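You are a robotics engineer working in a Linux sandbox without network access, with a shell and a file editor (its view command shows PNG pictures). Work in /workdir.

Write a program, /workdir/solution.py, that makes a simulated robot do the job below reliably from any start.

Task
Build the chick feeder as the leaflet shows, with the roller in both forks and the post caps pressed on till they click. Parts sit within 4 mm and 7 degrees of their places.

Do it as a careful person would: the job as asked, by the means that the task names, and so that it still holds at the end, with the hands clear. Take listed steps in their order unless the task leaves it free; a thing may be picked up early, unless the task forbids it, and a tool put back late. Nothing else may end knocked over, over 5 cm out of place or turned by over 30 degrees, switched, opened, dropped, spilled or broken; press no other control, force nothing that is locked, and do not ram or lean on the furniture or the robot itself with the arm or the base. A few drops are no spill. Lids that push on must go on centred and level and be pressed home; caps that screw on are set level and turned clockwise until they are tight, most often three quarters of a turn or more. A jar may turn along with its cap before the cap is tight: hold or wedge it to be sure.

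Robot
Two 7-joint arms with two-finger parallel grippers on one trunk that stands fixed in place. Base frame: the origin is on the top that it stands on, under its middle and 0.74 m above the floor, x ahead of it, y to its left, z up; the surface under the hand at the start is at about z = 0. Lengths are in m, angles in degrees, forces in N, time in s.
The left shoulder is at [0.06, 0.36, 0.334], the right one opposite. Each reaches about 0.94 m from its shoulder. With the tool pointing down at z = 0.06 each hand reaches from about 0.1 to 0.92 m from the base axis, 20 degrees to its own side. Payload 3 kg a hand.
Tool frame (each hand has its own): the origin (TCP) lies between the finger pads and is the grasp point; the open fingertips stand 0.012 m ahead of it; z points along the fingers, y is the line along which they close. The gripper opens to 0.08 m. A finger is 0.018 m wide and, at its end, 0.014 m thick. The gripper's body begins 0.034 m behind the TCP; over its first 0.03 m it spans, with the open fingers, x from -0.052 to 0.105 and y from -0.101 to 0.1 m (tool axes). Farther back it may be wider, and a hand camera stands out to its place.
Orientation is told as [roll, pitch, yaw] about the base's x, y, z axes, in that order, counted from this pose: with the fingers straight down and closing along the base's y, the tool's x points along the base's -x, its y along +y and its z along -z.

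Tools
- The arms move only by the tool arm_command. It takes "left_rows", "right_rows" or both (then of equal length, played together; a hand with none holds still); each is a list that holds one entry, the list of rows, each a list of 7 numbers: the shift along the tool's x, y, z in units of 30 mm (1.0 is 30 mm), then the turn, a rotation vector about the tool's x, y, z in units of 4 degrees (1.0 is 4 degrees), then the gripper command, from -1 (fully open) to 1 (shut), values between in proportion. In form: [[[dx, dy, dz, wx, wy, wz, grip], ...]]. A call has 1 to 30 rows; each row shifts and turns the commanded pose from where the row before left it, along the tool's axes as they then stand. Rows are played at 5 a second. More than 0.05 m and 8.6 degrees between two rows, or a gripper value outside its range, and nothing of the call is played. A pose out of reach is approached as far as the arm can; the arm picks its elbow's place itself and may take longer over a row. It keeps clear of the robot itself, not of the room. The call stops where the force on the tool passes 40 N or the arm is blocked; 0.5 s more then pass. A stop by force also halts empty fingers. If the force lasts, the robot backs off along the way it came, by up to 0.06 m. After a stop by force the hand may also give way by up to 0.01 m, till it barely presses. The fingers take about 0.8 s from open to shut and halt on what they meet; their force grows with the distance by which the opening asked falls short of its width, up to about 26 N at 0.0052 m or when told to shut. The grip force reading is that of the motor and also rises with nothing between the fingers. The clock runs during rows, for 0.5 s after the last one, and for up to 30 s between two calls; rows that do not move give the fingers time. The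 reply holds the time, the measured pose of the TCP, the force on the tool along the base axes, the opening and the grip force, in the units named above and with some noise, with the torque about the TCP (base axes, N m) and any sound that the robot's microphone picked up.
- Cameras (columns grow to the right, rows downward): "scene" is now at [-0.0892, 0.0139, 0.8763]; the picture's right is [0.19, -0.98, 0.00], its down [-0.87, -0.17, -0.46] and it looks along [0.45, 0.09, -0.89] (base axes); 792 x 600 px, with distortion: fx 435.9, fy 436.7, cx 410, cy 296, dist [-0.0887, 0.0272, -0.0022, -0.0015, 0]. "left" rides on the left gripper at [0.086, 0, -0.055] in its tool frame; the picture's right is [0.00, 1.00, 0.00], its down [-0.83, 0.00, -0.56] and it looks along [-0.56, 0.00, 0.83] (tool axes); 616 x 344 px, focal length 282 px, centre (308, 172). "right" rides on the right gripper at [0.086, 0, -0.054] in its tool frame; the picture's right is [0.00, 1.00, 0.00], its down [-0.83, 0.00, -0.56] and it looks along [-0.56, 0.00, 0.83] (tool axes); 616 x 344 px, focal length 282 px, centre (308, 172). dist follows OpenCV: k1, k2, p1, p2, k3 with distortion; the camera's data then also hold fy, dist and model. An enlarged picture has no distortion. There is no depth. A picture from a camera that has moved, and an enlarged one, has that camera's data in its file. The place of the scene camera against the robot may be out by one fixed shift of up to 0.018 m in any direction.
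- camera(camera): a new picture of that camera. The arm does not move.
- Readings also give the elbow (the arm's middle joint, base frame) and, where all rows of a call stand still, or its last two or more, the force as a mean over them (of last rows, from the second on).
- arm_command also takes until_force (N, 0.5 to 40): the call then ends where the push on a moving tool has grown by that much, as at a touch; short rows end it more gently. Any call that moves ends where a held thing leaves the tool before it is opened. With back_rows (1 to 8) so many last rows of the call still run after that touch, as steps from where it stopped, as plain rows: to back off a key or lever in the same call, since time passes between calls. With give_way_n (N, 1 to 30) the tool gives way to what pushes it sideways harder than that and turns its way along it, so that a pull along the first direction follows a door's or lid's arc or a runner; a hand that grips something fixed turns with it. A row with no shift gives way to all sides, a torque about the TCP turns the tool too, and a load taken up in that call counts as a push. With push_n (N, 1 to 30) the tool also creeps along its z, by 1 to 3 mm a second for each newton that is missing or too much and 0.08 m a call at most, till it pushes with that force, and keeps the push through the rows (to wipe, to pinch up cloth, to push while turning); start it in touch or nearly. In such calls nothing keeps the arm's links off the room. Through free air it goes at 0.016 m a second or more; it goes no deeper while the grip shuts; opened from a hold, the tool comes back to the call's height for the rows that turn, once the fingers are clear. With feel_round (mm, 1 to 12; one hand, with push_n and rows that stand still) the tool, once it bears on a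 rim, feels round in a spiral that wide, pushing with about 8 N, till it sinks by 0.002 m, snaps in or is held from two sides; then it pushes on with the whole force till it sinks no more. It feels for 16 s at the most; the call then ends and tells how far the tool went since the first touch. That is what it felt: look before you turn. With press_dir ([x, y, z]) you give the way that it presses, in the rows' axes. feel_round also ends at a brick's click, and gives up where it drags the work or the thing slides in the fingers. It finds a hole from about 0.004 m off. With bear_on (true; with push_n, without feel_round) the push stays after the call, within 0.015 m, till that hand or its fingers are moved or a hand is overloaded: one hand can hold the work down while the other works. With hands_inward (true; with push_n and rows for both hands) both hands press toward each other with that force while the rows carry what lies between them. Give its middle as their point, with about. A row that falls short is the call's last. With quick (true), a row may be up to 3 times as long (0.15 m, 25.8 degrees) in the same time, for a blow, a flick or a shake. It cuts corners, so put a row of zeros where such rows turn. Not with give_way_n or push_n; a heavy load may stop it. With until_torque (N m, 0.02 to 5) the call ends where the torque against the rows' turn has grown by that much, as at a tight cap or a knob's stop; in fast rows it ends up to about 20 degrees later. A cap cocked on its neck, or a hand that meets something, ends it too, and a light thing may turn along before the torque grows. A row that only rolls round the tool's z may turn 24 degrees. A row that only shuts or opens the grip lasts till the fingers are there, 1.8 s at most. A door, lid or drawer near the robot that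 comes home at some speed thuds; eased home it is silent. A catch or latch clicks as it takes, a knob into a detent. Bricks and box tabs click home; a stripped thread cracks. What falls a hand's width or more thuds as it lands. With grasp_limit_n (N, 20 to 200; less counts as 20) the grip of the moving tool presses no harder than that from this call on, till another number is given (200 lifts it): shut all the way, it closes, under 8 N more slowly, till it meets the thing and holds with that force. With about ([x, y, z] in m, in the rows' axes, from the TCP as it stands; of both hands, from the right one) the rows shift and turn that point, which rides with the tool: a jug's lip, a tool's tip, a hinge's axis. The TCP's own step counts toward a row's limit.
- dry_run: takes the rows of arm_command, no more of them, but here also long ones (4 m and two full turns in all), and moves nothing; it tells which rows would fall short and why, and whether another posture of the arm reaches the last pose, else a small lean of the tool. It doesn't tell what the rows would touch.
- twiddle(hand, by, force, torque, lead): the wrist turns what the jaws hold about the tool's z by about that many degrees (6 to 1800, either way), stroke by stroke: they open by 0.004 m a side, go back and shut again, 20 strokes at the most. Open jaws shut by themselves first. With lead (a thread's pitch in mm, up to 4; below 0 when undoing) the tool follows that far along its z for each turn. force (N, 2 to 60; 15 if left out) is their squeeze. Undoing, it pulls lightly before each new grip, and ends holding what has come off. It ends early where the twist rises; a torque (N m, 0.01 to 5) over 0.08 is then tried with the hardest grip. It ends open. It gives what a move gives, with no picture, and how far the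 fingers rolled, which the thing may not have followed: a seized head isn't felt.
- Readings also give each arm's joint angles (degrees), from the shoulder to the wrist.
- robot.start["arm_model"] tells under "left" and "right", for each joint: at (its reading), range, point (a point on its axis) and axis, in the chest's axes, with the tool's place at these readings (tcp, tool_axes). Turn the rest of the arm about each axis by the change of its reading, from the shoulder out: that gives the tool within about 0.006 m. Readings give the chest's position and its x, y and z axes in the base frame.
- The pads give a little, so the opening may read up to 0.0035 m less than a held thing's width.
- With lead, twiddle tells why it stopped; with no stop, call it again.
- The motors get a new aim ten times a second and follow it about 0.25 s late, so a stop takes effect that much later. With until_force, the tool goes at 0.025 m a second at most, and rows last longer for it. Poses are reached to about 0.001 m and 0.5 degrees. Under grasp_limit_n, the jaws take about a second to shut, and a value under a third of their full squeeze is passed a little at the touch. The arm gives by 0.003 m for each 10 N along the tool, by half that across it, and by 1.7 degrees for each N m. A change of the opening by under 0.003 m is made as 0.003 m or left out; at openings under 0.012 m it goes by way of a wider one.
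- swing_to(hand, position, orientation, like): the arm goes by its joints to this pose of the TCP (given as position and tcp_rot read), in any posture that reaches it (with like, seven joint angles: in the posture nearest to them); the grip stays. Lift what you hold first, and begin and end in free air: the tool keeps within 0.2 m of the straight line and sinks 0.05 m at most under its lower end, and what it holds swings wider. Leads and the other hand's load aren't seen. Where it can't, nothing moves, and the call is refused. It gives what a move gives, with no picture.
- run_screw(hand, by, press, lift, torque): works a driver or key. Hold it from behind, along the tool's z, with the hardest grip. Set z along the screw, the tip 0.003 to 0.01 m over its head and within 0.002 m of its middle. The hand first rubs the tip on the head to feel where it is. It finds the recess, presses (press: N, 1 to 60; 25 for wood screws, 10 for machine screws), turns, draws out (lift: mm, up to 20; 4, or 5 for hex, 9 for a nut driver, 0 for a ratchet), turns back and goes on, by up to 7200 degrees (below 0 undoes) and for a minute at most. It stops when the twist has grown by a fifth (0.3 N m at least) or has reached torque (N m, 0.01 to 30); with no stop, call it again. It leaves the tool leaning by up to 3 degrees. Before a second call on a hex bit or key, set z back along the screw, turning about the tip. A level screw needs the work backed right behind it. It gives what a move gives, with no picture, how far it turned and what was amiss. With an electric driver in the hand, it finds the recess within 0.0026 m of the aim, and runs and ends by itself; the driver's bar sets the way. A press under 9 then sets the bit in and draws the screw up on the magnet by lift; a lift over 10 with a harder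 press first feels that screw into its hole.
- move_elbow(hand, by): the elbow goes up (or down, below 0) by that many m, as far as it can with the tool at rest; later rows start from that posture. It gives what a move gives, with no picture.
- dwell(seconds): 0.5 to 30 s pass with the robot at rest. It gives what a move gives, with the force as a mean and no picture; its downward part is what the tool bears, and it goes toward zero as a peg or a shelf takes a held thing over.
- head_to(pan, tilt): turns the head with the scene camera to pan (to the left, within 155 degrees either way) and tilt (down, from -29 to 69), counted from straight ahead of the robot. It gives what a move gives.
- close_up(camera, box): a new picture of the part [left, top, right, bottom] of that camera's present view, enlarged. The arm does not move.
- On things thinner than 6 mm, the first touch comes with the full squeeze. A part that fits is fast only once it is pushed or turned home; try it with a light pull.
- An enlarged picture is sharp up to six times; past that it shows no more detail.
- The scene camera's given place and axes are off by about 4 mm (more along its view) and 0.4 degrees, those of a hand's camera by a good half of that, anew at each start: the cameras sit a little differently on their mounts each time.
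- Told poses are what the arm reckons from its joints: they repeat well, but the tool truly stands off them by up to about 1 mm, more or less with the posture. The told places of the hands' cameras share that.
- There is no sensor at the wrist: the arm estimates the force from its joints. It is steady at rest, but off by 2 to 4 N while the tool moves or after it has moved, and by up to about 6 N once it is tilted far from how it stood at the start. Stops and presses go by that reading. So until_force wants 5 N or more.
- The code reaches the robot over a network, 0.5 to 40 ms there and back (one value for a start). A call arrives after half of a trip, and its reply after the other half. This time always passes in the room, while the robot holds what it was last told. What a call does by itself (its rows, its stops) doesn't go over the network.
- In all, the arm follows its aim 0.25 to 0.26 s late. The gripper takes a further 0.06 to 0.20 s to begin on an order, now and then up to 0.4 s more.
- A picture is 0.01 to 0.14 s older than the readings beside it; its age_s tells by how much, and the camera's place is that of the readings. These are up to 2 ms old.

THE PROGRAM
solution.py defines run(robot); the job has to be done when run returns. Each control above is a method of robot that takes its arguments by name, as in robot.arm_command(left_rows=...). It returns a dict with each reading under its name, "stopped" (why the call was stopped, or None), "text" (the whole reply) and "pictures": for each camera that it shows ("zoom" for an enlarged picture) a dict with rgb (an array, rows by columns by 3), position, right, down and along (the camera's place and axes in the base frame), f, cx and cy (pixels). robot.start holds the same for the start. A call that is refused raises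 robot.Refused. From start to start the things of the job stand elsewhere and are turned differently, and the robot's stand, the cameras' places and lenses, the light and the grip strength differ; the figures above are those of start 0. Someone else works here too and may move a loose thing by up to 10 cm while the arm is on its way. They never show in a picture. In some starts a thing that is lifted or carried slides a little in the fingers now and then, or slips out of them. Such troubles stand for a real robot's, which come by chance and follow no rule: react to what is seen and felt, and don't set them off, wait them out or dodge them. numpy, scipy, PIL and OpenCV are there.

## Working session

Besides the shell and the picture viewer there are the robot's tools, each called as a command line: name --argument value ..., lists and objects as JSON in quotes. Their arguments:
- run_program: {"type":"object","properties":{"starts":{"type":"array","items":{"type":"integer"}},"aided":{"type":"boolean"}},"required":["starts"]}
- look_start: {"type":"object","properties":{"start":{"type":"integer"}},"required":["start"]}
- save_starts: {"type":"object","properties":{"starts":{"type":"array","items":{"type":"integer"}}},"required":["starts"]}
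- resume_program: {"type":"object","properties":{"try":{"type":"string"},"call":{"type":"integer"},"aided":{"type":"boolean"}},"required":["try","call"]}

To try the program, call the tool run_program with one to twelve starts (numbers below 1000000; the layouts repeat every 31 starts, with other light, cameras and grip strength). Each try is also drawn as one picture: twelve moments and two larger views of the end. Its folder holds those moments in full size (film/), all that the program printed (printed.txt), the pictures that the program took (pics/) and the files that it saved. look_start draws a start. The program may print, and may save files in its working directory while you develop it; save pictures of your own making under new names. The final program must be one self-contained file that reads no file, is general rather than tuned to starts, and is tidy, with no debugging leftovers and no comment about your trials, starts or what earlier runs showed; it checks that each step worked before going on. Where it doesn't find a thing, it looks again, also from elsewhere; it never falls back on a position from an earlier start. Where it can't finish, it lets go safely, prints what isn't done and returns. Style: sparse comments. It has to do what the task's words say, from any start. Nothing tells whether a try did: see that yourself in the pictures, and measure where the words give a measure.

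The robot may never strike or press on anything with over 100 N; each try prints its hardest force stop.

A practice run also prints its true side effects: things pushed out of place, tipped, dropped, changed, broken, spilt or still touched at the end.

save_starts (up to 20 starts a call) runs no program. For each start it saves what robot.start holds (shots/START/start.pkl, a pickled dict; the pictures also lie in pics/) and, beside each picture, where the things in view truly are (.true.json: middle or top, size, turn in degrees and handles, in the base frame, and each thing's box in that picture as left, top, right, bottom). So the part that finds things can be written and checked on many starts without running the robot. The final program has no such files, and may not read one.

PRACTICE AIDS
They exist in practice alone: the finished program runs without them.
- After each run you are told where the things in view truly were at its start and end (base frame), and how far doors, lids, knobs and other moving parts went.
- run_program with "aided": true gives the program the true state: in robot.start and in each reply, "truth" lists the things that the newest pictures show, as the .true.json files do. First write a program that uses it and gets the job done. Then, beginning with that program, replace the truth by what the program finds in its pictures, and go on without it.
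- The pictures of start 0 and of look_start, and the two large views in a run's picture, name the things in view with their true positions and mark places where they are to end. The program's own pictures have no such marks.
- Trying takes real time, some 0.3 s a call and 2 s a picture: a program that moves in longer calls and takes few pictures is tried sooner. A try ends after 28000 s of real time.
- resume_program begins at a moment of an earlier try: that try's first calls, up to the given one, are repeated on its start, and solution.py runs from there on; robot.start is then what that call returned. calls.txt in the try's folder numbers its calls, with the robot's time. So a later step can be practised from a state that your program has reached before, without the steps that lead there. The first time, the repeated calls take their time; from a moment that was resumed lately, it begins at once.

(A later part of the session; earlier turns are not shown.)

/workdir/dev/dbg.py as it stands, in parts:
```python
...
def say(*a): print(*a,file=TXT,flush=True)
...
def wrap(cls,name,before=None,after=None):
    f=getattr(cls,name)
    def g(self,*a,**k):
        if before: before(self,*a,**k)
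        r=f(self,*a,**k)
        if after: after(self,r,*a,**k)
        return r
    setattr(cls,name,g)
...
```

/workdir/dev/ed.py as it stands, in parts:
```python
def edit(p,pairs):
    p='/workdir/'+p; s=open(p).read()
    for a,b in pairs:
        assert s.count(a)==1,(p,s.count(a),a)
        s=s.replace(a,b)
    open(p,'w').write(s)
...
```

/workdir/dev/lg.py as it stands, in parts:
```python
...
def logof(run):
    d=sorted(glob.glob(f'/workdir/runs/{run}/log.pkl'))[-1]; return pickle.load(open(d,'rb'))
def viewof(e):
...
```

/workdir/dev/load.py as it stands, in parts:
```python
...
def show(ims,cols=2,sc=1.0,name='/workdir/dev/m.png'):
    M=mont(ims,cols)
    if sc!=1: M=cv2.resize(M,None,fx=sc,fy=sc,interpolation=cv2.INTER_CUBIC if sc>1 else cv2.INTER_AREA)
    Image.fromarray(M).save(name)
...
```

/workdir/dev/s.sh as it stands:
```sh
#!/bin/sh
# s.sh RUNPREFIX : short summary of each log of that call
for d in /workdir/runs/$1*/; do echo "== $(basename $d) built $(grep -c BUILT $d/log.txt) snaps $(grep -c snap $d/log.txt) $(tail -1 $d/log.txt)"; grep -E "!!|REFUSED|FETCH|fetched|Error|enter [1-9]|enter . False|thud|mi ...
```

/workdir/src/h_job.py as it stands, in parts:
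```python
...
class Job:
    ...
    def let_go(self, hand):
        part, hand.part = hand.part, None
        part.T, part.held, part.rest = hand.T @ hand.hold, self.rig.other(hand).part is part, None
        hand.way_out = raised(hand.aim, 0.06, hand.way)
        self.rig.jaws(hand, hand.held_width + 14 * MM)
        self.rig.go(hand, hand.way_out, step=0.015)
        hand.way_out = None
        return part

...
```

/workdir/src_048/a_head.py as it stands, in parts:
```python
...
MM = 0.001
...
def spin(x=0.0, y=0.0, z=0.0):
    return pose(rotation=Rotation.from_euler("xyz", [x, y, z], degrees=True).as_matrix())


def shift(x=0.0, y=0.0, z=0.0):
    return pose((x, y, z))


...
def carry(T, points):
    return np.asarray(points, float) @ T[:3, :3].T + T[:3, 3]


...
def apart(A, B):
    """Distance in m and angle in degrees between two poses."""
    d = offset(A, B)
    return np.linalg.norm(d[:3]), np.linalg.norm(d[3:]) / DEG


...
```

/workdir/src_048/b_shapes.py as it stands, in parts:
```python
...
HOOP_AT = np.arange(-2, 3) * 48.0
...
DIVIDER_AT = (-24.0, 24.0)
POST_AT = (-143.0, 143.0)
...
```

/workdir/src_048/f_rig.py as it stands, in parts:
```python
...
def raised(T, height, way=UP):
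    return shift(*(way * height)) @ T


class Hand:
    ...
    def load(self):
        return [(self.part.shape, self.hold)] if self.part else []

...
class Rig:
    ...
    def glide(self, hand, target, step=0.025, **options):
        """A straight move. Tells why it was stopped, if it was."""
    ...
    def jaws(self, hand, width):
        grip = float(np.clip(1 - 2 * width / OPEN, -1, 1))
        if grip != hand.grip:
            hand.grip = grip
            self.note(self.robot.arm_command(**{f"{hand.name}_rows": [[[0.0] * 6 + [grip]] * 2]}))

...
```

run_program --starts '[159,160,161,162,163,164,165,166,167,168,169,170]' --aided true

```text
start 159: the program ran to its end; ended at 635 s after 489 calls; force stops 0; side effects: none; picture: runs/051_start159/film.png
truly, at the start (base frame, m): feed trough middle [0.121, -0.02, 0.02], turned 75.0 degrees; wire hoop middle [0.415, -0.249, 0.052], turned -90.0 degrees; wire hoop middle [0.415, -0.293, 0.052], turned -90.0 degrees; wire hoop middle [0.415, -0.337, 0.052], turned -90.0 degrees; wire hoop middle [0.415, -0.381, 0.052], turned -90.0 degrees; wire hoop middle [0.415, -0.425, 0.052], turned -90.0 degrees; trough divider middle [0.28, -0.25, 0.033], turned -90.0 degrees; forked post middle [0.375, 0.38, 0.076], turned -90.0 degrees; trough divider middle [0.28, -0.3, 0.033], turned -90.0 degrees; forked post middle [0.375, 0.305, 0.076], turned -90.0 degrees; guard roller middle [0.34, 0.235, 0.017], turned 0.0 degrees; post cap middle [0.485, -0.083, 0.009], turned 107.0 degrees; leaflet middle [0.633, -0.034, 0.133], turned -90.0 degrees; feeder base middle [0.385, -0.01, 0.019], turned -90.0 degrees
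truly, at the end (base frame, m): feed trough middle [0.384, -0.009, 0.051], turned 90.0 degrees; wire hoop middle [0.385, -0.105, 0.064], turned -90.0 degrees; wire hoop middle [0.385, -0.057, 0.064], turned -89.0 degrees; wire hoop middle [0.385, -0.011, 0.064], turned -90.0 degrees; wire hoop middle [0.385, 0.087, 0.064], turned -90.0 degrees; wire hoop middle [0.384, 0.037, 0.064], turned -90.0 degrees; trough divider middle [0.385, -0.034, 0.063], turned -90.0 degrees; forked post middle [0.384, 0.134, 0.087], turned -90.0 degrees; trough divider middle [0.384, 0.015, 0.063], turned -90.0 degrees; forked post middle [0.385, -0.153, 0.087], turned -90.0 degrees; guard roller middle [0.385, -0.009, 0.136], turned -90.0 degrees; post cap middle [0.385, -0.153, 0.16], turned 90.0 degrees; post cap middle [0.384, 0.134, 0.16], turned 90.0 degrees
The feeder is built.

start 160: the program ran to its end; ended at 662 s after 527 calls; force stops 0; side effects: none; picture: runs/051_start160/film.png
truly, at the start (base frame, m): feed trough middle [0.136, 0.05, 0.02], turned -66.0 degrees; wire hoop middle [0.365, -0.249, 0.052], turned -90.0 degrees; wire hoop middle [0.365, -0.293, 0.052], turned -90.0 degrees; wire hoop middle [0.365, -0.337, 0.052], turned -90.0 degrees; wire hoop middle [0.365, -0.381, 0.052], turned -90.0 degrees; wire hoop middle [0.365, -0.425, 0.052], turned -90.0 degrees; trough divider middle [0.23, -0.25, 0.033], turned -90.0 degrees; forked post middle [0.325, 0.38, 0.076], turned -90.0 degrees; trough divider middle [0.23, -0.3, 0.033], turned -90.0 degrees; forked post middle [0.325, 0.305, 0.076], turned -90.0 degrees; guard roller middle [0.29, 0.235, 0.017], turned 0.0 degrees; post cap middle [0.173, -0.188, 0.009], turned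 -108.0 degrees; leaflet middle [0.555, -0.045, 0.133], turned -83.0 degrees; feeder base middle [0.335, -0.01, 0.019], turned -90.0 degrees
truly, at the end (base frame, m): feed trough middle [0.335, -0.009, 0.051], turned 90.0 degrees; wire hoop middle [0.335, -0.107, 0.064], turned -90.0 degrees; wire hoop middle [0.335, -0.06, 0.064], turned -90.0 degrees; wire hoop middle [0.335, -0.009, 0.064], turned -90.0 degrees; wire hoop middle [0.335, 0.088, 0.064], turned -90.0 degrees; wire hoop middle [0.335, 0.04, 0.064], turned -90.0 degrees; trough divider middle [0.336, -0.034, 0.063], turned -90.0 degrees; forked post middle [0.335, 0.133, 0.087], turned -90.0 degrees; trough divider middle [0.336, 0.015, 0.063], turned -90.0 degrees; forked post middle [0.335, -0.153, 0.087], turned -90.0 degrees; guard roller middle [0.335, -0.008, 0.136], turned -90.0 degrees; post cap middle [0.335, 0.133, 0.16], turned -90.0 degrees; post cap middle [0.335, -0.152, 0.16], turned -90.0 degrees
The feeder is built.

start 161: the program ran to its end; ended at 757 s after 540 calls; force stops 0; side effects: none; picture: runs/051_start161/film.png
truly, at the start (base frame, m): feed trough middle [0.165, -0.14, 0.02], turned -104.0 degrees; wire hoop middle [0.415, -0.449, 0.052], turned -90.0 degrees; wire hoop middle [0.415, -0.493, 0.052], turned -90.0 degrees; wire hoop middle [0.415, -0.537, 0.052], turned -90.0 degrees; wire hoop middle [0.415, -0.581, 0.052], turned -90.0 degrees; wire hoop middle [0.415, -0.625, 0.052], turned -90.0 degrees; trough divider middle [0.28, -0.45, 0.033], turned -90.0 degrees; forked post middle [0.375, 0.18, 0.076], turned -90.0 degrees; trough divider middle [0.28, -0.5, 0.033], turned -90.0 degrees; forked post middle [0.375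, 0.105, 0.076], turned -90.0 degrees; guard roller middle [0.34, 0.035, 0.017], turned 0.0 degrees; post cap middle [0.225, -0.343, 0.009], turned -175.0 degrees; leaflet middle [0.638, -0.244, 0.133], turned -82.0 degrees; feeder base middle [0.385, -0.21, 0.019], turned -90.0 degrees
truly, at the end (base frame, m): feed trough middle [0.385, -0.209, 0.051], turned -90.0 degrees; wire hoop middle [0.386, -0.305, 0.064], turned -90.0 degrees; wire hoop middle [0.385, -0.26, 0.064], turned -90.0 degrees; wire hoop middle [0.385, -0.114, 0.064], turned -90.0 degrees; wire hoop middle [0.385, -0.21, 0.064], turned -90.0 degrees; wire hoop middle [0.386, -0.162, 0.064], turned -90.0 degrees; trough divider middle [0.386, -0.185, 0.063], turned -90.0 degrees; forked post middle [0.386, -0.066, 0.087], turned -90.0 degrees; trough divider middle [0.386, -0.233, 0.063], turned -90.0 degrees; forked post middle [0.386, -0.355, 0.087], turned -90.0 degrees; guard roller middle [0.386, -0.215, 0.136], turned -90.0 degrees; post cap middle [0.386, -0.357, 0.16], turned -180.0 degrees; post cap middle [0.386, -0.066, 0.16], turned 90.0 degrees
The feeder is built.

start 162: the program ran to its end; ended at 610 s after 500 calls; force stops 0; side effects: none; picture: runs/051_start162/film.png
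truly, at the start (base frame, m): feed trough middle [0.178, 0.058, 0.02], turned 122.0 degrees; wire hoop middle [0.415, -0.1, 0.052], turned -90.0 degrees; wire hoop middle [0.415, -0.144, 0.052], turned -90.0 degrees; wire hoop middle [0.415, -0.188, 0.052], turned -90.0 degrees; wire hoop middle [0.415, -0.232, 0.052], turned -90.0 degrees; wire hoop middle [0.415, -0.276, 0.052], turned -90.0 degrees; trough divider middle [0.28, -0.1, 0.033], turned -90.0 degrees; forked post middle [0.375, 0.53, 0.076], turned -90.0 degrees; trough divider middle [0.28, -0.15, 0.033], turned -90.0 degrees; forked post middle [0.375, 0.455, 0.076], turned -90.0 degrees; guard roller middle [0.34, 0.385, 0.017], turned 0.0 degrees; post cap middle [0.37, -0.315, 0.009], turned 107.0 degrees; post cap middle [0.198, -0.213, 0.009], turned 4.0 degrees; leaflet middle [0.596, 0.062, 0.133], turned -86.0 degrees; feeder base middle [0.385, 0.14, 0.019], turned -90.0 degrees
truly, at the end (base frame, m): feed trough middle [0.384, 0.14, 0.051], turned 90.0 degrees; wire hoop middle [0.385, 0.044, 0.064], turned -90.0 degrees; wire hoop middle [0.384, 0.092, 0.064], turned -90.0 degrees; wire hoop middle [0.384, 0.138, 0.064], turned -90.0 degrees; wire hoop middle [0.385, 0.189, 0.064], turned -90.0 degrees; wire hoop middle [0.384, 0.236, 0.064], turned -90.0 degrees; trough divider middle [0.384, 0.117, 0.063], turned -90.0 degrees; forked post middle [0.384, -0.003, 0.087], turned 90.0 degrees; trough divider middle [0.383, 0.165, 0.063], turned -90.0 degrees; forked post middle [0.384, 0.283, 0.087], turned -90.0 degrees; guard roller middle [0.384, 0.14, 0.136], turned -90.0 degrees; post cap middle [0.384, -0.003, 0.16], turned 91.0 degrees; post cap middle [0.384, 0.282, 0.16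], turned 0.0 degrees
The feeder is built.

start 163: the program ran to its end; ended at 660 s after 517 calls; force stops 0; side effects: none; picture: runs/051_start163/film.png
truly, at the start (base frame, m): feed trough middle [0.187, 0.125, 0.02], turned -119.0 degrees; wire hoop middle [0.415, -0.149, 0.052], turned -90.0 degrees; wire hoop middle [0.415, -0.193, 0.052], turned -90.0 degrees; wire hoop middle [0.415, -0.237, 0.052], turned -90.0 degrees; wire hoop middle [0.415, -0.281, 0.052], turned -90.0 degrees; wire hoop middle [0.415, -0.325, 0.052], turned -90.0 degrees; trough divider middle [0.28, -0.15, 0.033], turned -90.0 degrees; forked post middle [0.375, 0.48, 0.076], turned -90.0 degrees; trough divider middle [0.28, -0.2, 0.033], turned -90.0 degrees; forked post middle [0.375, 0.405, 0.076], turned -90.0 degrees; guard roller middle [0.524, 0.197, 0.013], turned -82.0 degrees; post cap middle [0.62, -0.265, 0.009], turned 53.0 degrees; post cap middle [0.263, -0.417, 0.009], turned 110.0 degrees; leaflet middle [0.676, 0.088, 0.133], turned -90.0 degrees; feeder base middle [0.385, 0.09, 0.019], turned -90.0 degrees
truly, at the end (base frame, m): feed trough middle [0.386, 0.091, 0.051], turned -90.0 degrees; wire hoop middle [0.385, 0.044, 0.064], turned -90.0 degrees; wire hoop middle [0.385, -0.004, 0.064], turned -90.0 degrees; wire hoop middle [0.386, 0.092, 0.064], turned -90.0 degrees; wire hoop middle [0.386, 0.138, 0.064], turned -91.0 degrees; wire hoop middle [0.386, 0.185, 0.064], turned -90.0 degrees; trough divider middle [0.387, 0.066, 0.063], turned -90.0 degrees; forked post middle [0.385, -0.053, 0.087], turned 90.0 degrees; trough divider middle [0.386, 0.114, 0.063], turned -90.0 degrees; forked post middle [0.386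, 0.233, 0.087], turned -90.0 degrees; guard roller middle [0.385, 0.089, 0.136], turned -90.0 degrees; post cap middle [0.385, -0.052, 0.16], turned 90.0 degrees; post cap middle [0.386, 0.233, 0.16], turned 91.0 degrees
The feeder is built.

start 164: the program ran to its end; ended at 733 s after 553 calls; force stops 0; side effects: none; picture: runs/051_start164/film.png
truly, at the start (base frame, m): feed trough middle [0.172, 0.001, 0.02], turned 102.0 degrees; wire hoop middle [0.415, -0.199, 0.052], turned -90.0 degrees; wire hoop middle [0.415, -0.243, 0.052], turned -90.0 degrees; wire hoop middle [0.415, -0.287, 0.052], turned -90.0 degrees; wire hoop middle [0.415, -0.331, 0.052], turned -90.0 degrees; wire hoop middle [0.415, -0.375, 0.052], turned -90.0 degrees; trough divider middle [0.28, -0.2, 0.033], turned -90.0 degrees; forked post middle [0.375, 0.43, 0.076], turned -90.0 degrees; trough divider middle [0.28, -0.25, 0.033], turned -90.0 degrees; forked post middle [0.375, 0.355, 0.076], turned -90.0 degrees; guard roller middle [0.34, 0.285, 0.017], turned 0.0 degrees; post cap middle [0.064, -0.072, 0.009], turned 33.0 degrees; post cap middle [0.245, -0.428, 0.009], turned -100.0 degrees; leaflet middle [0.653, -0.063, 0.133], turned -97.0 degrees; feeder base middle [0.385, 0.04, 0.019], turned -90.0 degrees
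truly, at the end (base frame, m): feed trough middle [0.385, 0.039, 0.051], turned 90.0 degrees; wire hoop middle [0.386, -0.057, 0.064], turned -90.0 degrees; wire hoop middle [0.386, -0.008, 0.064], turned -90.0 degrees; wire hoop middle [0.386, 0.04, 0.064], turned -91.0 degrees; wire hoop middle [0.386, 0.088, 0.064], turned -90.0 degrees; wire hoop middle [0.385, 0.138, 0.064], turned -90.0 degrees; trough divider middle [0.385, 0.016, 0.063], turned -90.0 degrees; forked post middle [0.385, 0.183, 0.087], turned -90.0 degrees; trough divider middle [0.385, 0.063, 0.063], turned -90.0 degrees; forked post middle [0.385, -0.103, 0.087], turned -90.0 degrees; guard roller middle [0.386, 0.041, 0.136], turned -90.0 degrees; post cap middle [0.385, -0.103, 0.16], turned 90.0 degrees; post cap middle [0.385, 0.183, 0.16], turned -179.0 degrees
The feeder is built.

start 165: the program ran to its end; ended at 575 s after 459 calls; force stops 0; side effects: none; picture: runs/051_start165/film.png
truly, at the start (base frame, m): feed trough middle [0.22, 0.02, 0.02], turned 98.0 degrees; wire hoop middle [0.415, -0.15, 0.052], turned -90.0 degrees; wire hoop middle [0.415, -0.194, 0.052], turned -90.0 degrees; wire hoop middle [0.415, -0.238, 0.052], turned -90.0 degrees; wire hoop middle [0.415, -0.282, 0.052], turned -90.0 degrees; wire hoop middle [0.415, -0.326, 0.052], turned -90.0 degrees; trough divider middle [0.28, -0.15, 0.033], turned -90.0 degrees; forked post middle [0.375, 0.48, 0.076], turned -90.0 degrees; trough divider middle [0.28, -0.2, 0.033], turned -90.0 degrees; forked post middle [0.375, 0.405, 0.076], turned -90.0 degrees; guard roller middle [0.34, 0.335, 0.017], turned 0.0 degrees; post cap middle [0.432, -0.395, 0.009], turned -67.0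 degrees; post cap middle [0.143, -0.221, 0.009], turned 146.0 degrees; leaflet middle [0.652, 0.006, 0.133], turned -81.0 degrees; feeder base middle [0.385, 0.09, 0.019], turned -90.0 degrees
truly, at the end (base frame, m): feed trough middle [0.386, 0.09, 0.051], turned 90.0 degrees; wire hoop middle [0.385, -0.006, 0.064], turned -90.0 degrees; wire hoop middle [0.386, 0.042, 0.064], turned -90.0 degrees; wire hoop middle [0.386, 0.088, 0.064], turned -90.0 degrees; wire hoop middle [0.386, 0.137, 0.064], turned -90.0 degrees; wire hoop middle [0.386, 0.186, 0.064], turned -90.0 degrees; trough divider middle [0.386, 0.066, 0.063], turned -90.0 degrees; forked post middle [0.386, -0.053, 0.087], turned 90.0 degrees; trough divider middle [0.386, 0.114, 0.063], turned -90.0 degrees; forked post middle [0.385, 0.233, 0.087], turned -90.0 degrees; guard roller middle [0.386, 0.092, 0.136], turned -90.0 degrees; post cap middle [0.386, -0.053, 0.16], turned 0.0 degrees; post cap middle [0.385, 0.233, 0.16], turned 90.0 degrees
The feeder is built.

start 166: the program ran to its end; ended at 621 s after 503 calls; force stops 0; side effects: none; picture: runs/051_start166/film.png
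truly, at the start (base frame, m): feed trough middle [0.175, 0.051, 0.02], turned -118.0 degrees; wire hoop middle [0.415, -0.249, 0.052], turned -90.0 degrees; wire hoop middle [0.415, -0.293, 0.052], turned -90.0 degrees; wire hoop middle [0.415, -0.337, 0.052], turned -90.0 degrees; wire hoop middle [0.415, -0.381, 0.052], turned -90.0 degrees; wire hoop middle [0.415, -0.425, 0.052], turned -90.0 degrees; trough divider middle [0.28, -0.25, 0.033], turned -90.0 degrees; forked post middle [0.375, 0.38, 0.076], turned -90.0 degrees; trough divider middle [0.28, -0.3, 0.033], turned -90.0 degrees; forked post middle [0.375, 0.305, 0.076], turned -90.0 degrees; guard roller middle [0.34, 0.235, 0.017], turned 0.0 degrees; post cap middle [0.161, -0.245, 0.009], turned -11.0 degrees; post cap middle [0.525, -0.137, 0.009], turned -32.0 degrees; leaflet middle [0.686, 0.025, 0.133], turned -87.0 degrees; feeder base middle [0.385, -0.01, 0.019], turned -90.0 degrees
truly, at the end (base frame, m): feed trough middle [0.385, -0.01, 0.051], turned -90.0 degrees; wire hoop middle [0.385, -0.107, 0.064], turned -90.0 degrees; wire hoop middle [0.385, -0.059, 0.064], turned -90.0 degrees; wire hoop middle [0.385, -0.01, 0.064], turned -90.0 degrees; wire hoop middle [0.384, 0.087, 0.064], turned -90.0 degrees; wire hoop middle [0.385, 0.04, 0.064], turned -90.0 degrees; trough divider middle [0.386, -0.034, 0.063], turned -90.0 degrees; forked post middle [0.385, 0.133, 0.087], turned -90.0 degrees; trough divider middle [0.385, 0.014, 0.063], turned -90.0 degrees; forked post middle [0.385, -0.153, 0.087], turned -90.0 degrees; guard roller middle [0.385, -0.008, 0.136], turned -90.0 degrees; post cap middle [0.385, 0.133, 0.16], turned -89.0 degrees; post cap middle [0.385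, -0.153, 0.16], turned 0.0 degrees
The feeder is built.

start 167: the program ran to its end; ended at 577 s after 464 calls; force stops 0; side effects: none; picture: runs/051_start167/film.png
truly, at the start (base frame, m): feed trough middle [0.116, 0.03, 0.02], turned 80.0 degrees; wire hoop middle [0.415, -0.15, 0.052], turned -90.0 degrees; wire hoop middle [0.415, -0.194, 0.052], turned -90.0 degrees; wire hoop middle [0.415, -0.238, 0.052], turned -90.0 degrees; wire hoop middle [0.415, -0.282, 0.052], turned -90.0 degrees; wire hoop middle [0.415, -0.326, 0.052], turned -90.0 degrees; trough divider middle [0.28, -0.15, 0.033], turned -90.0 degrees; forked post middle [0.375, 0.48, 0.076], turned -90.0 degrees; trough divider middle [0.28, -0.2, 0.033], turned -90.0 degrees; forked post middle [0.375, 0.405, 0.076], turned -90.0 degrees; guard roller middle [0.34, 0.335, 0.017], turned 0.0 degrees; post cap middle [0.317, -0.278, 0.009], turned 115.0 degrees; post cap middle [0.22, -0.019, 0.009], turned 33.0 degrees; leaflet middle [0.621, -0.003, 0.133], turned -85.0 degrees; feeder base middle [0.385, 0.09, 0.019], turned -90.0 degrees
truly, at the end (base frame, m): feed trough middle [0.386, 0.09, 0.051], turned 90.0 degrees; wire hoop middle [0.385, -0.006, 0.064], turned -90.0 degrees; wire hoop middle [0.385, 0.043, 0.064], turned -90.0 degrees; wire hoop middle [0.385, 0.09, 0.064], turned -90.0 degrees; wire hoop middle [0.385, 0.138, 0.064], turned -90.0 degrees; wire hoop middle [0.386, 0.186, 0.064], turned -90.0 degrees; trough divider middle [0.386, 0.065, 0.063], turned -90.0 degrees; forked post middle [0.385, -0.053, 0.087], turned 90.0 degrees; trough divider middle [0.386, 0.113, 0.063], turned -90.0 degrees; forked post middle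 [0.385, 0.233, 0.087], turned -90.0 degrees; guard roller middle [0.386, 0.091, 0.136], turned -90.0 degrees; post cap middle [0.385, -0.053, 0.16], turned 90.0 degrees; post cap middle [0.385, 0.233, 0.16], turned 0.0 degrees
The feeder is built.

start 168: the program ran to its end; ended at 635 s after 487 calls; force stops 0; side effects: none; picture: runs/051_start168/film.png
truly, at the start (base frame, m): feed trough middle [0.24, -0.21, 0.02], turned -90.0 degrees; wire hoop middle [0.415, -0.449, 0.052], turned -90.0 degrees; wire hoop middle [0.415, -0.493, 0.052], turned -90.0 degrees; wire hoop middle [0.415, -0.537, 0.052], turned -90.0 degrees; wire hoop middle [0.415, -0.581, 0.052], turned -90.0 degrees; wire hoop middle [0.415, -0.625, 0.052], turned -90.0 degrees; trough divider middle [0.28, -0.45, 0.033], turned -90.0 degrees; forked post middle [0.375, 0.18, 0.076], turned -90.0 degrees; trough divider middle [0.28, -0.5, 0.033], turned -90.0 degrees; forked post middle [0.375, 0.105, 0.076], turned -90.0 degrees; guard roller middle [0.127, -0.142, 0.013], turned 87.0 degrees; leaflet middle [0.608, -0.16, 0.133], turned -77.0 degrees; feeder base middle [0.385, -0.21, 0.019], turned -90.0 degrees
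truly, at the end (base frame, m): feed trough middle [0.385, -0.211, 0.051], turned -90.0 degrees; wire hoop middle [0.386, -0.116, 0.064], turned -90.0 degrees; wire hoop middle [0.385, -0.308, 0.064], turned -90.0 degrees; wire hoop middle [0.386, -0.26, 0.064], turned -90.0 degrees; wire hoop middle [0.386, -0.209, 0.064], turned -90.0 degrees; wire hoop middle [0.386, -0.164, 0.064], turned -90.0 degrees; trough divider middle [0.386, -0.186, 0.063], turned -90.0 degrees; forked post middle [0.385, -0.067, 0.087], turned -90.0 degrees; trough divider middle [0.386, -0.234, 0.063], turned -90.0 degrees; forked post middle [0.385, -0.353, 0.087], turned -90.0 degrees; guard roller middle [0.386, -0.209, 0.136], turned 90.0 degrees; post cap middle [0.385, -0.353, 0.16], turned -90.0 degrees; post cap middle [0.385, -0.067, 0.16], turned 0.0 degrees
The feeder is built.

start 169: the program ran to its end; ended at 635 s after 523 calls; force stops 0; side effects: none; picture: runs/051_start169/film.png
truly, at the start (base frame, m): feed trough middle [0.131, -0.134, 0.02], turned 74.0 degrees; wire hoop middle [0.415, -0.05, 0.052], turned -90.0 degrees; wire hoop middle [0.415, -0.094, 0.052], turned -90.0 degrees; wire hoop middle [0.415, -0.138, 0.052], turned -90.0 degrees; wire hoop middle [0.415, -0.182, 0.052], turned -90.0 degrees; wire hoop middle [0.415, -0.226, 0.052], turned -90.0 degrees; trough divider middle [0.28, -0.05, 0.033], turned -90.0 degrees; forked post middle [0.375, 0.58, 0.076], turned -90.0 degrees; trough divider middle [0.28, -0.1, 0.033], turned -90.0 degrees; forked post middle [0.375, 0.505, 0.076], turned -90.0 degrees; guard roller middle [0.253, 0.259, 0.013], turned -99.0 degrees; post cap middle [0.187, 0.047, 0.009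], turned -146.0 degrees; post cap middle [0.253, -0.258, 0.009], turned -18.0 degrees; leaflet middle [0.625, 0.213, 0.133], turned -77.0 degrees; feeder base middle [0.385, 0.19, 0.019], turned -90.0 degrees
truly, at the end (base frame, m): feed trough middle [0.385, 0.19, 0.051], turned 90.0 degrees; wire hoop middle [0.385, 0.094, 0.064], turned -90.0 degrees; wire hoop middle [0.385, 0.238, 0.064], turned -90.0 degrees; wire hoop middle [0.385, 0.142, 0.064], turned -90.0 degrees; wire hoop middle [0.385, 0.191, 0.064], turned -90.0 degrees; wire hoop middle [0.385, 0.284, 0.064], turned -90.0 degrees; trough divider middle [0.386, 0.166, 0.063], turned -90.0 degrees; forked post middle [0.385, 0.047, 0.087], turned 90.0 degrees; trough divider middle [0.385, 0.214, 0.063], turned -90.0 degrees; forked post middle [0.385, 0.333, 0.087], turned -90.0 degrees; guard roller middle [0.385, 0.191, 0.136], turned -90.0 degrees; post cap middle [0.385, 0.047, 0.16], turned 180.0 degrees; post cap middle [0.385, 0.333, 0.16], turned 0.0 degrees
The feeder is built.

start 170: the program ran to its end; ended at 561 s after 472 calls; force stops 0; side effects: none; picture: runs/051_start170/film.png
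truly, at the start (base frame, m): feed trough middle [0.146, -0.172, 0.02], turned 29.0 degrees; wire hoop middle [0.415, -0.35, 0.052], turned -90.0 degrees; wire hoop middle [0.415, -0.394, 0.052], turned -90.0 degrees; wire hoop middle [0.415, -0.438, 0.052], turned -90.0 degrees; wire hoop middle [0.415, -0.482, 0.052], turned -90.0 degrees; wire hoop middle [0.415, -0.526, 0.052], turned -90.0 degrees; trough divider middle [0.28, -0.35, 0.033], turned -90.0 degrees; forked post middle [0.375, 0.28, 0.076], turned -90.0 degrees; trough divider middle [0.28, -0.4, 0.033], turned -90.0 degrees; forked post middle [0.375, 0.205, 0.076], turned -90.0 degrees; guard roller middle [0.172, 0.158, 0.013], turned -102.0 degrees; post cap middle [0.479, -0.591, 0.009], turned -51.0 degrees; post cap middle [0.604, -0.416, 0.009], turned 118.0 degrees; leaflet middle [0.67, -0.135, 0.133], turned -86.0 degrees; feeder base middle [0.385, -0.11, 0.019], turned -90.0 degrees
truly, at the end (base frame, m): feed trough middle [0.385, -0.109, 0.051], turned -90.0 degrees; wire hoop middle [0.385, -0.207, 0.064], turned -90.0 degrees; wire hoop middle [0.386, -0.014, 0.064], turned -90.0 degrees; wire hoop middle [0.385, -0.158, 0.064], turned -90.0 degrees; wire hoop middle [0.386, -0.112, 0.064], turned -90.0 degrees; wire hoop middle [0.385, -0.062, 0.064], turned -91.0 degrees; trough divider middle [0.385, -0.133, 0.063], turned -90.0 degrees; forked post middle [0.385, 0.033, 0.087], turned -90.0 degrees; trough divider middle [0.386, -0.085, 0.063], turned -90.0 degrees; forked post middle [0.385, -0.253, 0.087], turned -90.0 degrees; guard roller middle [0.385, -0.11, 0.136], turned -90.0 degrees; post cap middle [0.385, -0.253, 0.16], turned 0.0 degrees; post cap middle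 [0.385, 0.033, 0.16], turned 180.0 degrees
The feeder is built.
```

```bash
cd /workdir && W=130 N=6 dev/s.sh 051 | grep -v REFUSED | grep -v Refusal; grep -n -A32 "PICK roller" runs/051_start161/log.txt | tail -45 | cut -c1-215
```

```text
== 051_start159 built 13 snaps 2 END t=635 calls 489 real 755 cpu 90
 FETCH cap [486.1 -82.7 0.0][0.0 0.0 17.0]
 fetched True [590.4 -439.8 0.0][0.1 -0.3 -72.7]
== 051_start160 built 13 snaps 2 END t=662 calls 527 real 775 cpu 101
 !! Moved the trough has been moved
 !! Trouble the hand does not get to the cap
== 051_start161 built 13 snaps 2 END t=757 calls 540 real 884 cpu 155
 FETCH cap [225.3 -342.8 0.0][0.0 0.0 95.2]
 FETCH cap [224.6 -342.7 -0.3][0.0 0.0 95.0]
 fetched True [231.1 -240.2 0.0][-0.1 0.1 95.0]
 FETCH cap [91.2 -561.1 0.0][0.0 0.0 33.9]
 fetched True [590.2 -559.7 0.0][0.0 0.1 -56.3]
== 051_start162 built 13 snaps 2 END t=610 calls 500 real 730 cpu 87
 !! Dropped the trough slipped out of the fingers
== 051_start163 built 13 snaps 2 END t=660 calls 517 real 745 cpu 80
 FETCH roller [523.9 198.8 15.0][0.0 0.0 -82.0]
 fetched True [590.3 479.4 13.0][-0.0 -0.1 -82.0]
 enter 0 False -2.2
 enter 1 True -5.3
== 051_start164 built 13 snaps 2 END t=733 calls 553 real 873 cpu 145
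 FETCH cap [64.9 -73.0 0.0][0.0 0.0 123.3]
 !! Trouble the cap was not gripped well
 FETCH cap [64.1 -72.6 -0.8][-0.0 -0.1 122.9]
 !! Trouble the cap was not gripped well
 FETCH cap [64.2 -72.6 -0.8][-0.1 -0.1 123.3]
 !! Moved the cap has been moved
== 051_start165 built 13 snaps 2 END t=575 calls 459 real 682 cpu 70
 enter 0 False -2.8
 enter 1 True -5.5
== 051_start166 built 13 snaps 2 END t=621 calls 503 real 742 cpu 86
 enter 1 True -6.9
 !! Dropped the post slipped out of the fingers
== 051_start167 built 13 snaps 2 END t=576 calls 464 real 675 cpu 72
== 051_start168 built 13 snaps 2 END t=635 calls 487 real 749 cpu 106
 FETCH cap [93.5 -532.1 0.0][0.0 0.0 80.3]
 fetched True [590.7 -520.9 0.0][-0.1 -0.1 170.3]
== 051_start169 built 13 snaps 2 END t=635 calls 523 real 752 cpu 89
 FETCH roller [253.2 259.2 15.0][0.0 0.0 -99.5]
 fetched True [150.0 160.0 13.0][-0.1 -0.1 -9.5]
 !! Dropped the cap slipped out of the fingers
== 051_start170 built 13 snaps 2 END t=561 calls 472 real 645 cpu 62
198:#417 t=607 PICK roller right cost 2.8 tool [0.0 0.0 4.9][0.0 15.0 180.0] part [341.3 35.7 15.0][0.0 0.0 -0.0]
199-  sight pic 143 0.91 0.66 [0.12 0.06 1.66][-0.01 -0.19 -0.01] err[1.4 0.7 -0.3] tilt 0
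200-  sight pic 145 0.91 0.55 [-0.20 -0.16 0.31][-0.01 0.06 0.03] err[1.2 0.6 -0.0] tilt 0
201-  #426 t=617 arm_c r {'until_force': 7} [341.9 35.7 21.2] F [0.8, 0.3, 0.0] w 0.0434  
202-  sight pic 147 0.87 0.55 [-0.10 -0.07 0.44][-0.02 -0.03 -0.01] err[1.1 0.5 0.4] tilt 0
203-  held [25.2] hold vs nominal [0.51 0.02 -0.42][-0.23 0.16 -0.02]
204-  measure pic 148 sup [0.77 0.68] [70 70 70] dhold [0.24 -0.03 0.56][0.06 -0.02 0.07] vs seat [0.27 -0.20 137.98][-0.12 0.03 -0.08] dbase [0.23 0.00 -0.00] err[0.6 -1.0 0.9] tilt 1
205-  #438 t=632 arm_c r {'until_force': 8} [386.9 -210.2 180.5] F [0.3, 0.1, -0.7] w 0.0252  
206-  measure pic 150 sup [0.66 0.79] [75 74 75] dhold [-0.06 0.71 -0.14][0.05 0.00 0.01] vs seat [-0.17 0.42 39.51][-0.07 0.03 -0.11] dbase [-0.42 0.39 0.02] err[0.8 0.0 0.4] tilt 1
207-  #444 t=637 arm_c r {'until_force': 6} [385.8 -209.2 170.6] F [-0.2, 0.0, -1.5] w 0.0252  
208-  lower ->30.7 (entry 36) False
209-  enter 0 True -5.3
210-  #445 t=644 arm_c r {'until_force': 10} [386.4 -208.3 140.9] F [-0.6, 1.0, -0.6] w 0.0252 stopped in row 29 (right hand): the force on the tool changed by as much as was asked; the commanded 
211-  lower ->1.0 (entry 36) True
212-  measure pic 152 sup [0.85 0.65] [73 74 74] dhold [-0.16 -0.52 0.02][-0.02 0.02 0.01] vs seat [0.43 1.11 1.07][0.01 0.04 -0.08] dbase [0.03 -0.19 -0.04] err[0.4 -0.5 0.9] tilt 1
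213-  BUILT roller 0.83 [0.68 -0.00 0.56][-0.20 -0.00 -0.09] err[0.7 -1.6 0.4] tilt 1
214-#450 t=647 PICK cap left cost 0.7 tool [0.0 0.0 15.0][0.0 -0.0 -90.0] part [231.1 -240.2 0.0][-0.1 0.1 95.0]
215-  sight pic 155 0.87 0.85 [-4.54 -0.25 -0.34][0.08 0.04 -0.89] err[0.5 -0.4 -0.3] tilt 0
216-  sight pic 156 0.85 0.86 [0.00 0.04 0.08][0.01 -0.11 -0.10] err[0.5 -0.4 -0.3] tilt 0
217-  #459 t=661 arm_c l {'until_force': 7} [227.2 -240.5 14.1] F [0.0, -0.4, 1.0] w 0.0515  
218-  sight pic 157 0.82 0.87 [-0.05 -0.01 0.21][0.02 -0.16 0.04] err[0.4 -0.4 -0.1] tilt 0
219-  held [33.0] hold vs nominal [-0.23 -0.02 0.36][0.08 -0.23 0.16]
220-  measure pic 158 sup [0.85 0.00] [85 85 85] dhold [0.44 0.02 -0.24][0.04 0.11 -0.01] vs seat [0.92 -0.53 53.71][0.02 0.16 0.22] dbase [-1.17 0.36 0.06] err[0.1 -0.4 -0.7] tilt 0
221-  #469 t=673 arm_c l {'until_force': 8} [384.0 -353.3 178.2] F [-0.1, 0.3, 1.7] w 0.033  
222-  measure pic 160 sup [0.81 0.00] [81 80 79] dhold [0.36 0.08 -0.10][0.05 0.09 -0.02] vs seat [0.49 -0.18 11.59][0.05 0.36 -0.24] dbase [0.01 -0.13 0.16] err[0.8 -0.1 -0.6] tilt 0
223-  #476 t=678 arm_c l {'until_force': 6} [384.1 -353.4 174.2] F [0.3, 0.6, 2.1] w 0.033 stopped in row 7 (left hand): the force on the tool changed by as much as was asked; the commanded p 
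224-  lower ->7.7 (entry 8) True
225-  #479 t=682 arm_c l {'until_force': 8} [389.1 -347.8 174.8] F [-1.5, -0.7, -0.4] w 0.033  
226-  #480 t=683 arm_c l {'until_force': 8} [384.8 -351.7 174.9] F [1.1, -0.4, -0.6] w 0.033  
227-  #481 t=684 arm_c l {'until_force': 8} [383.0 -354.1 172.0] F [0.0, 0.6, 0.8] w 0.033  
228-  #482 t=686 arm_c l {'until_force': 8} [381.6 -354.9 170.4] F [-1.4, 0.5, 1.2] w 0.033  
229-  #483 t=687 arm_c l {'until_force': 8} [383.8 -352.4 169.3] F [-1.1, 0.2, 1.4] w 0.033  
230-  enter 0 True -5.2
```

```bash
cd /workdir && sed -n 231,262p runs/051_start161/log.txt | cut -c1-200; cd dev; python3 - <<'E'
import pickle
L=pickle.load(open('../runs/051_start161/log.pkl','rb'))
for i in range(148,len(L)):
    e=L[i]; print(i,e['call'],e['cam'][0],e['tag'],[(x['name'][-4:],x['centre'][1],x['tilt']) for x in e['truth'] or [] if x['name'] in('guard roller','forked post','post cap') and x['centre'][2]>0.08])
E
```

```text
  #484 t=688 arm_c l {'until_force': 10} [384.2 -353.3 167.5] F [-0.1, 1.7, 7.0] w 0.033  
  lower ->1.0 (entry 8) False
  #485 t=692 arm_c l {'until_force': 24} [385.3 -354.0 166.0] F [-0.6, 4.3, 23.2] w 0.033  ['heard: snap']
  BUILT cap 0.85 [0.00 0.00 0.00][0.00 0.00 0.00] err[-0.8 0.1 -0.2] tilt 0
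#488 t=695 PICK cap right cost 0.3 tool [0.0 0.0 15.0][0.0 -0.0 0.0] part [590.2 -559.7 0.0][0.0 0.1 -56.3]
  sight pic 163 0.43 0.34 [1.17 -1.42 -0.10][-0.04 0.00 0.93] err[-4.6 5.9 -0.1] tilt 0
  sight pic 164 0.23 0.22 [0.01 -0.13 -0.10][0.00 0.00 -0.03] err[-4.6 5.7 -0.2] tilt 0
  #497 t=710 arm_c r {'until_force': 7} [591.5 -561.4 14.5] F [0.3, 0.5, 0.1] w 0.0521  
  !! Moved the cap has been moved
  REVIEWED t=718 pic 173 [('cap', '[594 -566 0]')] missing []
#509 t=718 PICK cap right cost 0.3 tool [0.0 0.0 15.0][0.0 -0.0 180.0] part [594.3 -565.7 0.0][0.0 0.0 125.4]
  sight pic 173 0.78 0.62 [1.56 -1.84 -0.14][0.03 -0.01 -1.05] err[-0.1 -0.5 -0.1] tilt 0
  sight pic 174 0.80 0.70 [0.13 -0.51 -0.46][-0.10 -0.07 0.35] err[-0.0 -1.0 -0.6] tilt 0
  #517 t=730 arm_c r {'until_force': 7} [596.4 -568.5 14.3] F [-0.4, 3.0, 1.6] w 0.0521  
  sight pic 175 0.71 0.65 [0.12 -0.13 -0.21][-0.15 -0.12 0.09] err[0.1 -1.1 -0.8] tilt 0
  held [32.8] hold vs nominal [0.28 0.04 0.10][-0.14 0.00 0.05]
  measure pic 176 sup [0.91 0.00] [91 91 92] dhold [0.71 -0.05 0.22][-0.03 0.26 -0.02] vs seat [-0.44 2.16 53.70][-0.84 0.48 0.03] dbase [1.41 -0.14 -0.00] err[1.8 -0.0 0.0] tilt 1
  #527 t=741 arm_c r {'until_force': 8} [385.0 -66.3 177.9] F [-1.1, -0.3, -0.7] w 0.0328  
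  measure pic 178 sup [0.92 0.00] [92 92 92] dhold [0.24 0.14 -0.33][-0.01 0.23 0.00] vs seat [-0.06 0.29 11.54][0.06 0.12 0.11] dbase [0.03 0.03 -0.04] err[2.5 -0.2 -0.1] tilt 0
  #534 t=746 arm_c r {'until_force': 6} [385.6 -66.4 168.5] F [0.4, -0.6, -1.0] w 0.0328  
  lower ->1.9 (entry 8) False
  enter 0 True -6.1
  #535 t=748 arm_c r {'until_force': 10} [386.1 -66.4 166.5] F [-1.1, -0.6, 7.5] w 0.0328  
  lower ->-0.1 (entry 8) False
  #536 t=751 arm_c r {'until_force': 24} [387.2 -65.3 165.3] F [-3.0, -4.3, 28.7] w 0.0328  ['heard: snap']
  BUILT cap 0.86 [0.00 0.00 0.00][0.00 0.00 0.00] err[0.5 -0.5 0.3] tilt 0
END t=757 calls 540 real 884 cpu 155
148 436 r measure roller [('post', -0.067, 0), ('post', -0.353, 0), ('ller', -0.209, 1)]
149 437 s measure roller [('post', -0.067, 0), ('post', -0.353, 0), ('ller', -0.209, 1)]
150 442 r measure roller [('post', -0.067, 0), ('post', -0.353, 0), ('ller', -0.209, 1)]
151 443 s measure roller [('post', -0.067, 0), ('post', -0.353, 0), ('ller', -0.209, 1)]
152 446 r measure roller [('post', -0.067, 0), ('post', -0.353, 0), ('ller', -0.208, 1)]
153 447 s measure roller [('post', -0.067, 0), ('post', -0.353, 0), ('ller', -0.208, 1)]
154 450 r measure roller [('post', -0.067, 0), ('post', -0.353, 0), ('ller', -0.208, 1)]
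155 456 l pick cap [('post', -0.067, 0), ('post', -0.353, 0), ('ller', -0.208, 1)]
156 458 l pick cap [('post', -0.067, 0), ('post', -0.353, 0), ('ller', -0.208, 1)]
157 460 l pick cap [('post', -0.067, 0), ('post', -0.353, 0), ('ller', -0.208, 1)]
158 467 l measure cap [('post', -0.067, 0), ('post', -0.353, 0), ('ller', -0.208, 1), (' cap', -0.353, 0)]
159 468 s measure cap [('post', -0.067, 0), ('post', -0.353, 0), ('ller', -0.208, 1), (' cap', -0.353, 0)]
160 471 l measure cap [('post', -0.067, 0), ('post', -0.353, 0), ('ller', -0.208, 1), (' cap', -0.353, 0)]
161 472 s measure cap [('post', -0.067, 0), ('post', -0.353, 0), ('ller', -0.208, 1), (' cap', -0.353, 0)]
162 488 l measure cap [('post', -0.067, 0), ('post', -0.353, 0), ('ller', -0.208, 0), (' cap', -0.353, 0)]
163 494 r pick cap [('post', -0.067, 0), ('post', -0.353, 0), ('ller', -0.208, 0), (' cap', -0.353, 0)]
164 496 r pick cap [('post', -0.067, 0), ('post', -0.353, 0), ('ller', -0.208, 0), (' cap', -0.353, 0)]
165 498 r pick cap [('post', -0.067, 0), ('post', -0.353, 0), ('ller', -0.208, 0), (' cap', -0.353, 0)]
166 503 s review [('post', -0.067, 0), ('post', -0.353, 0), ('ller', -0.208, 0), (' cap', -0.353, 0)]
167 504 s review [('post', -0.067, 0), ('post', -0.353, 0), ('ller', -0.208, 0), (' cap', -0.353, 0)]
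168 505 s review [('post', -0.067, 0), ('post', -0.353, 0), ('ller', -0.208, 0), (' cap', -0.353, 0)]
169 506 s review [('post', -0.067, 0), ('post', -0.353, 0), ('ller', -0.208, 0), (' cap', -0.353, 0)]
170 507 s review [('post', -0.067, 0), ('post', -0.353, 0), ('ller', -0.208, 0), (' cap', -0.353, 0)]
171 508 s review [('post', -0.067, 0), ('post', -0.353, 0), ('ller', -0.208, 0), (' cap', -0.353, 0)]
172 509 s review [('post', -0.067, 0), ('post', -0.353, 0), ('ller', -0.208, 0), (' cap', -0.353, 0)]
173 513 r pick cap [('post', -0.067, 0), ('post', -0.353, 0), ('ller', -0.208, 0), (' cap', -0.353, 0)]
174 515 r pick cap [('post', -0.067, 0), ('post', -0.353, 0), ('ller', -0.208, 0), (' cap', -0.353, 0)]
175 518 r pick cap [('post', -0.067, 0), ('post', -0.353, 0), ('ller', -0.208, 0), (' cap', -0.353, 0)]
176 525 r measure cap [('post', -0.067, 0), ('post', -0.353, 0), ('ller', -0.208, 0), (' cap', -0.353, 0), (' cap', -0.064, 1)]
177 526 s measure cap [('post', -0.067, 0), ('post', -0.353, 0), ('ller', -0.208, 0), (' cap', -0.353, 0), (' cap', -0.064, 1)]
178 530 r measure cap [('post', -0.067, 0), ('post', -0.353, 0), ('ller', -0.208, 0), (' cap', -0.353, 0), (' cap', -0.066, 0)]
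179 531 s measure cap [('post', -0.067, 0), ('post', -0.353, 0), ('ller', -0.208, 0), (' cap', -0.353, 0), (' cap', -0.066, 0)]
180 539 r measure cap [('post', -0.066, 0), ('post', -0.355, 2), ('ller', -0.215, 0), (' cap', -0.357, 2), (' cap', -0.066, 0)]
```

```bash
cd /workdir/dev; tail -8 ../runs/051_start161/calls.txt; python3 - <<'E'
from lg import *
L=logof('051_start161')
for i in (178,180): print(fmt(L[i]['hands']['right'][0]),L[i]['hands']['right'][1],L[i]['hands']['right'][2], fmt(L[i]['hands']['left'][0]))
ims=[viewof(L[i]).rgb for i in (178,179,180)]
ims=[cv2.resize(im,(int(im.shape[1]*300/im.shape[0]),300),interpolation=cv2.INTER_AREA) for im in ims]
f=np.array(Image.open(sorted(glob.glob('../runs/051_start161/film/*'))[-1]).convert('RGB')); print(f.shape); ims.append(cv2.resize(f,(int(f.shape[1]*300/f.shape[0]),300),interpolation=cv2.INTER_AREA))
show(ims,2,1.0)
E
```

```text
533 744.4 s arm_command
534 746.5 s arm_command
535 748.1 s arm_command
536 751.2 s arm_command
537 753.3 s arm_command
538 754.6 s arm_command
539 754.6 s camera
540 756.9 s swing_to
[385.7 -66.3 178.1] [ 179.9    0.4 -179.9] 0.0328 [ 39.9  -3.4   2.2 148.9   0.   34.1  42. ] [450.6 359.8 599.7] [179.9  -0.1 180. ]
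[385.5 -66.8 211.6] [-179.9    0.2 -179.9] 0.0468 [ 39.5  -7.9   2.7 147.6   0.2  40.1  41.8] [450.6 359.7 599.7] [179.9  -0.1 180. ]
(400, 640, 3)
```

View /workdir/dev/m.png

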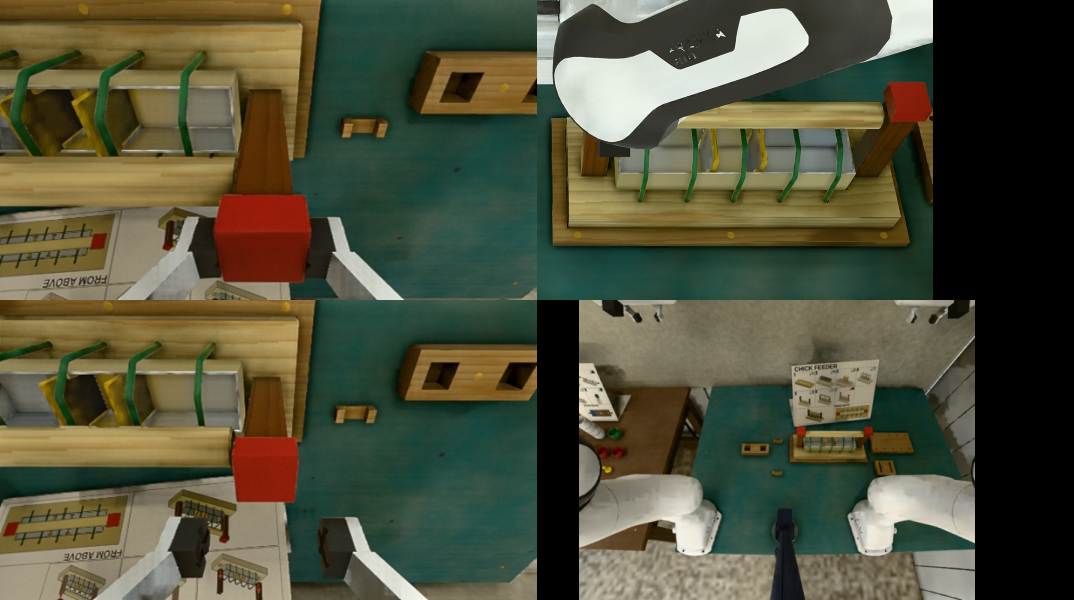

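```bash
cd /workdir/dev && python3 - <<'E'
from ed import *
edit('src/h_job.py',[("""        hand.way_out = raised(hand.aim, 0.06, hand.way)
        self.rig.jaws(hand, hand.held_width + 14 * MM)
""","""        if apart(hand.aim, hand.T)[0] > 2 * MM:  # a hand that still presses would spring on as it opens
            self.rig.glide(hand, hand.T)
        hand.way_out = raised(hand.aim, 0.06, hand.way)
        self.rig.jaws(hand, hand.held_width + 14 * MM)
""")])
open('/workdir/dev/dbg.py','a').write('''
def final_check(spy):
    th=spy.camera(camera='scene').get('truth')
    if not th: return
    b=[x for x in th if x['name']=='feeder base'][0]; B=shift(*b['centre'][:2],0)@spin(z=b['yaw']); out=[]
    P={'feed trough':([0],51),'trough divider':(DIVIDER_AT,63),'wire hoop':(HOOP_AT,64),'forked post':(POST_AT,86.5),'guard roller':([0],136),'post cap':(POST_AT,160)}
    for n,(xs,z) in P.items():
        c=[x for x in th if x['name']==n]
        e=[min([np.linalg.norm(carry(B,np.array([a,0,z])*MM)-x['centre'])*1000 for x in c] or [99]) for a in xs]
        out.append('%s %.1f/%d'%(n.split()[-1],max(e),max([x['tilt'] for x in c] or [99])))
    say('FINAL',*out)
_leave=Job.leave
def _l(self): _leave(self); final_check(self.rig.robot)
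Job.leave=_l
wrap(Job,'let_go',lambda j,h:say('  let go, spring %.1f'%(apart(h.aim,h.T)[0]*1000)))
''')
E
cd ..; sed -i 's/FETCH|fetched|Error/FINAL|FETCH|fetched|Error/' dev/s.sh; cat dev/s.sh | tail -1 | cut -c1-100
echo "unstopped presses:"; grep -h "until_force': 24" runs/0{44,46,48,51}_*/log.txt | grep -vc stopped; grep -h "until_force': 24" runs/0{44,46,48,51}_*/log.txt | grep -c stopped; ls runs/051_start161/ | tr '\n' ' '; dev/res.sh "051_start161:509"
```

```text
for d in /workdir/runs/$1*/; do echo "== $(basename $d) built $(grep -c BUILT $d/log.txt) snaps $(gr
unstopped presses:
35
59
calls.txt film film.png log.pkl log.txt pics printed.txt solution.py state_133.pkl state_167.pkl state_201.pkl state_233.pkl state_267.pkl state_297.pkl state_328.pkl state_361.pkl state_387.pkl state_40.pkl state_417.pkl state_450.pkl state_488.pkl state_509.pkl state_59.pkl 
```

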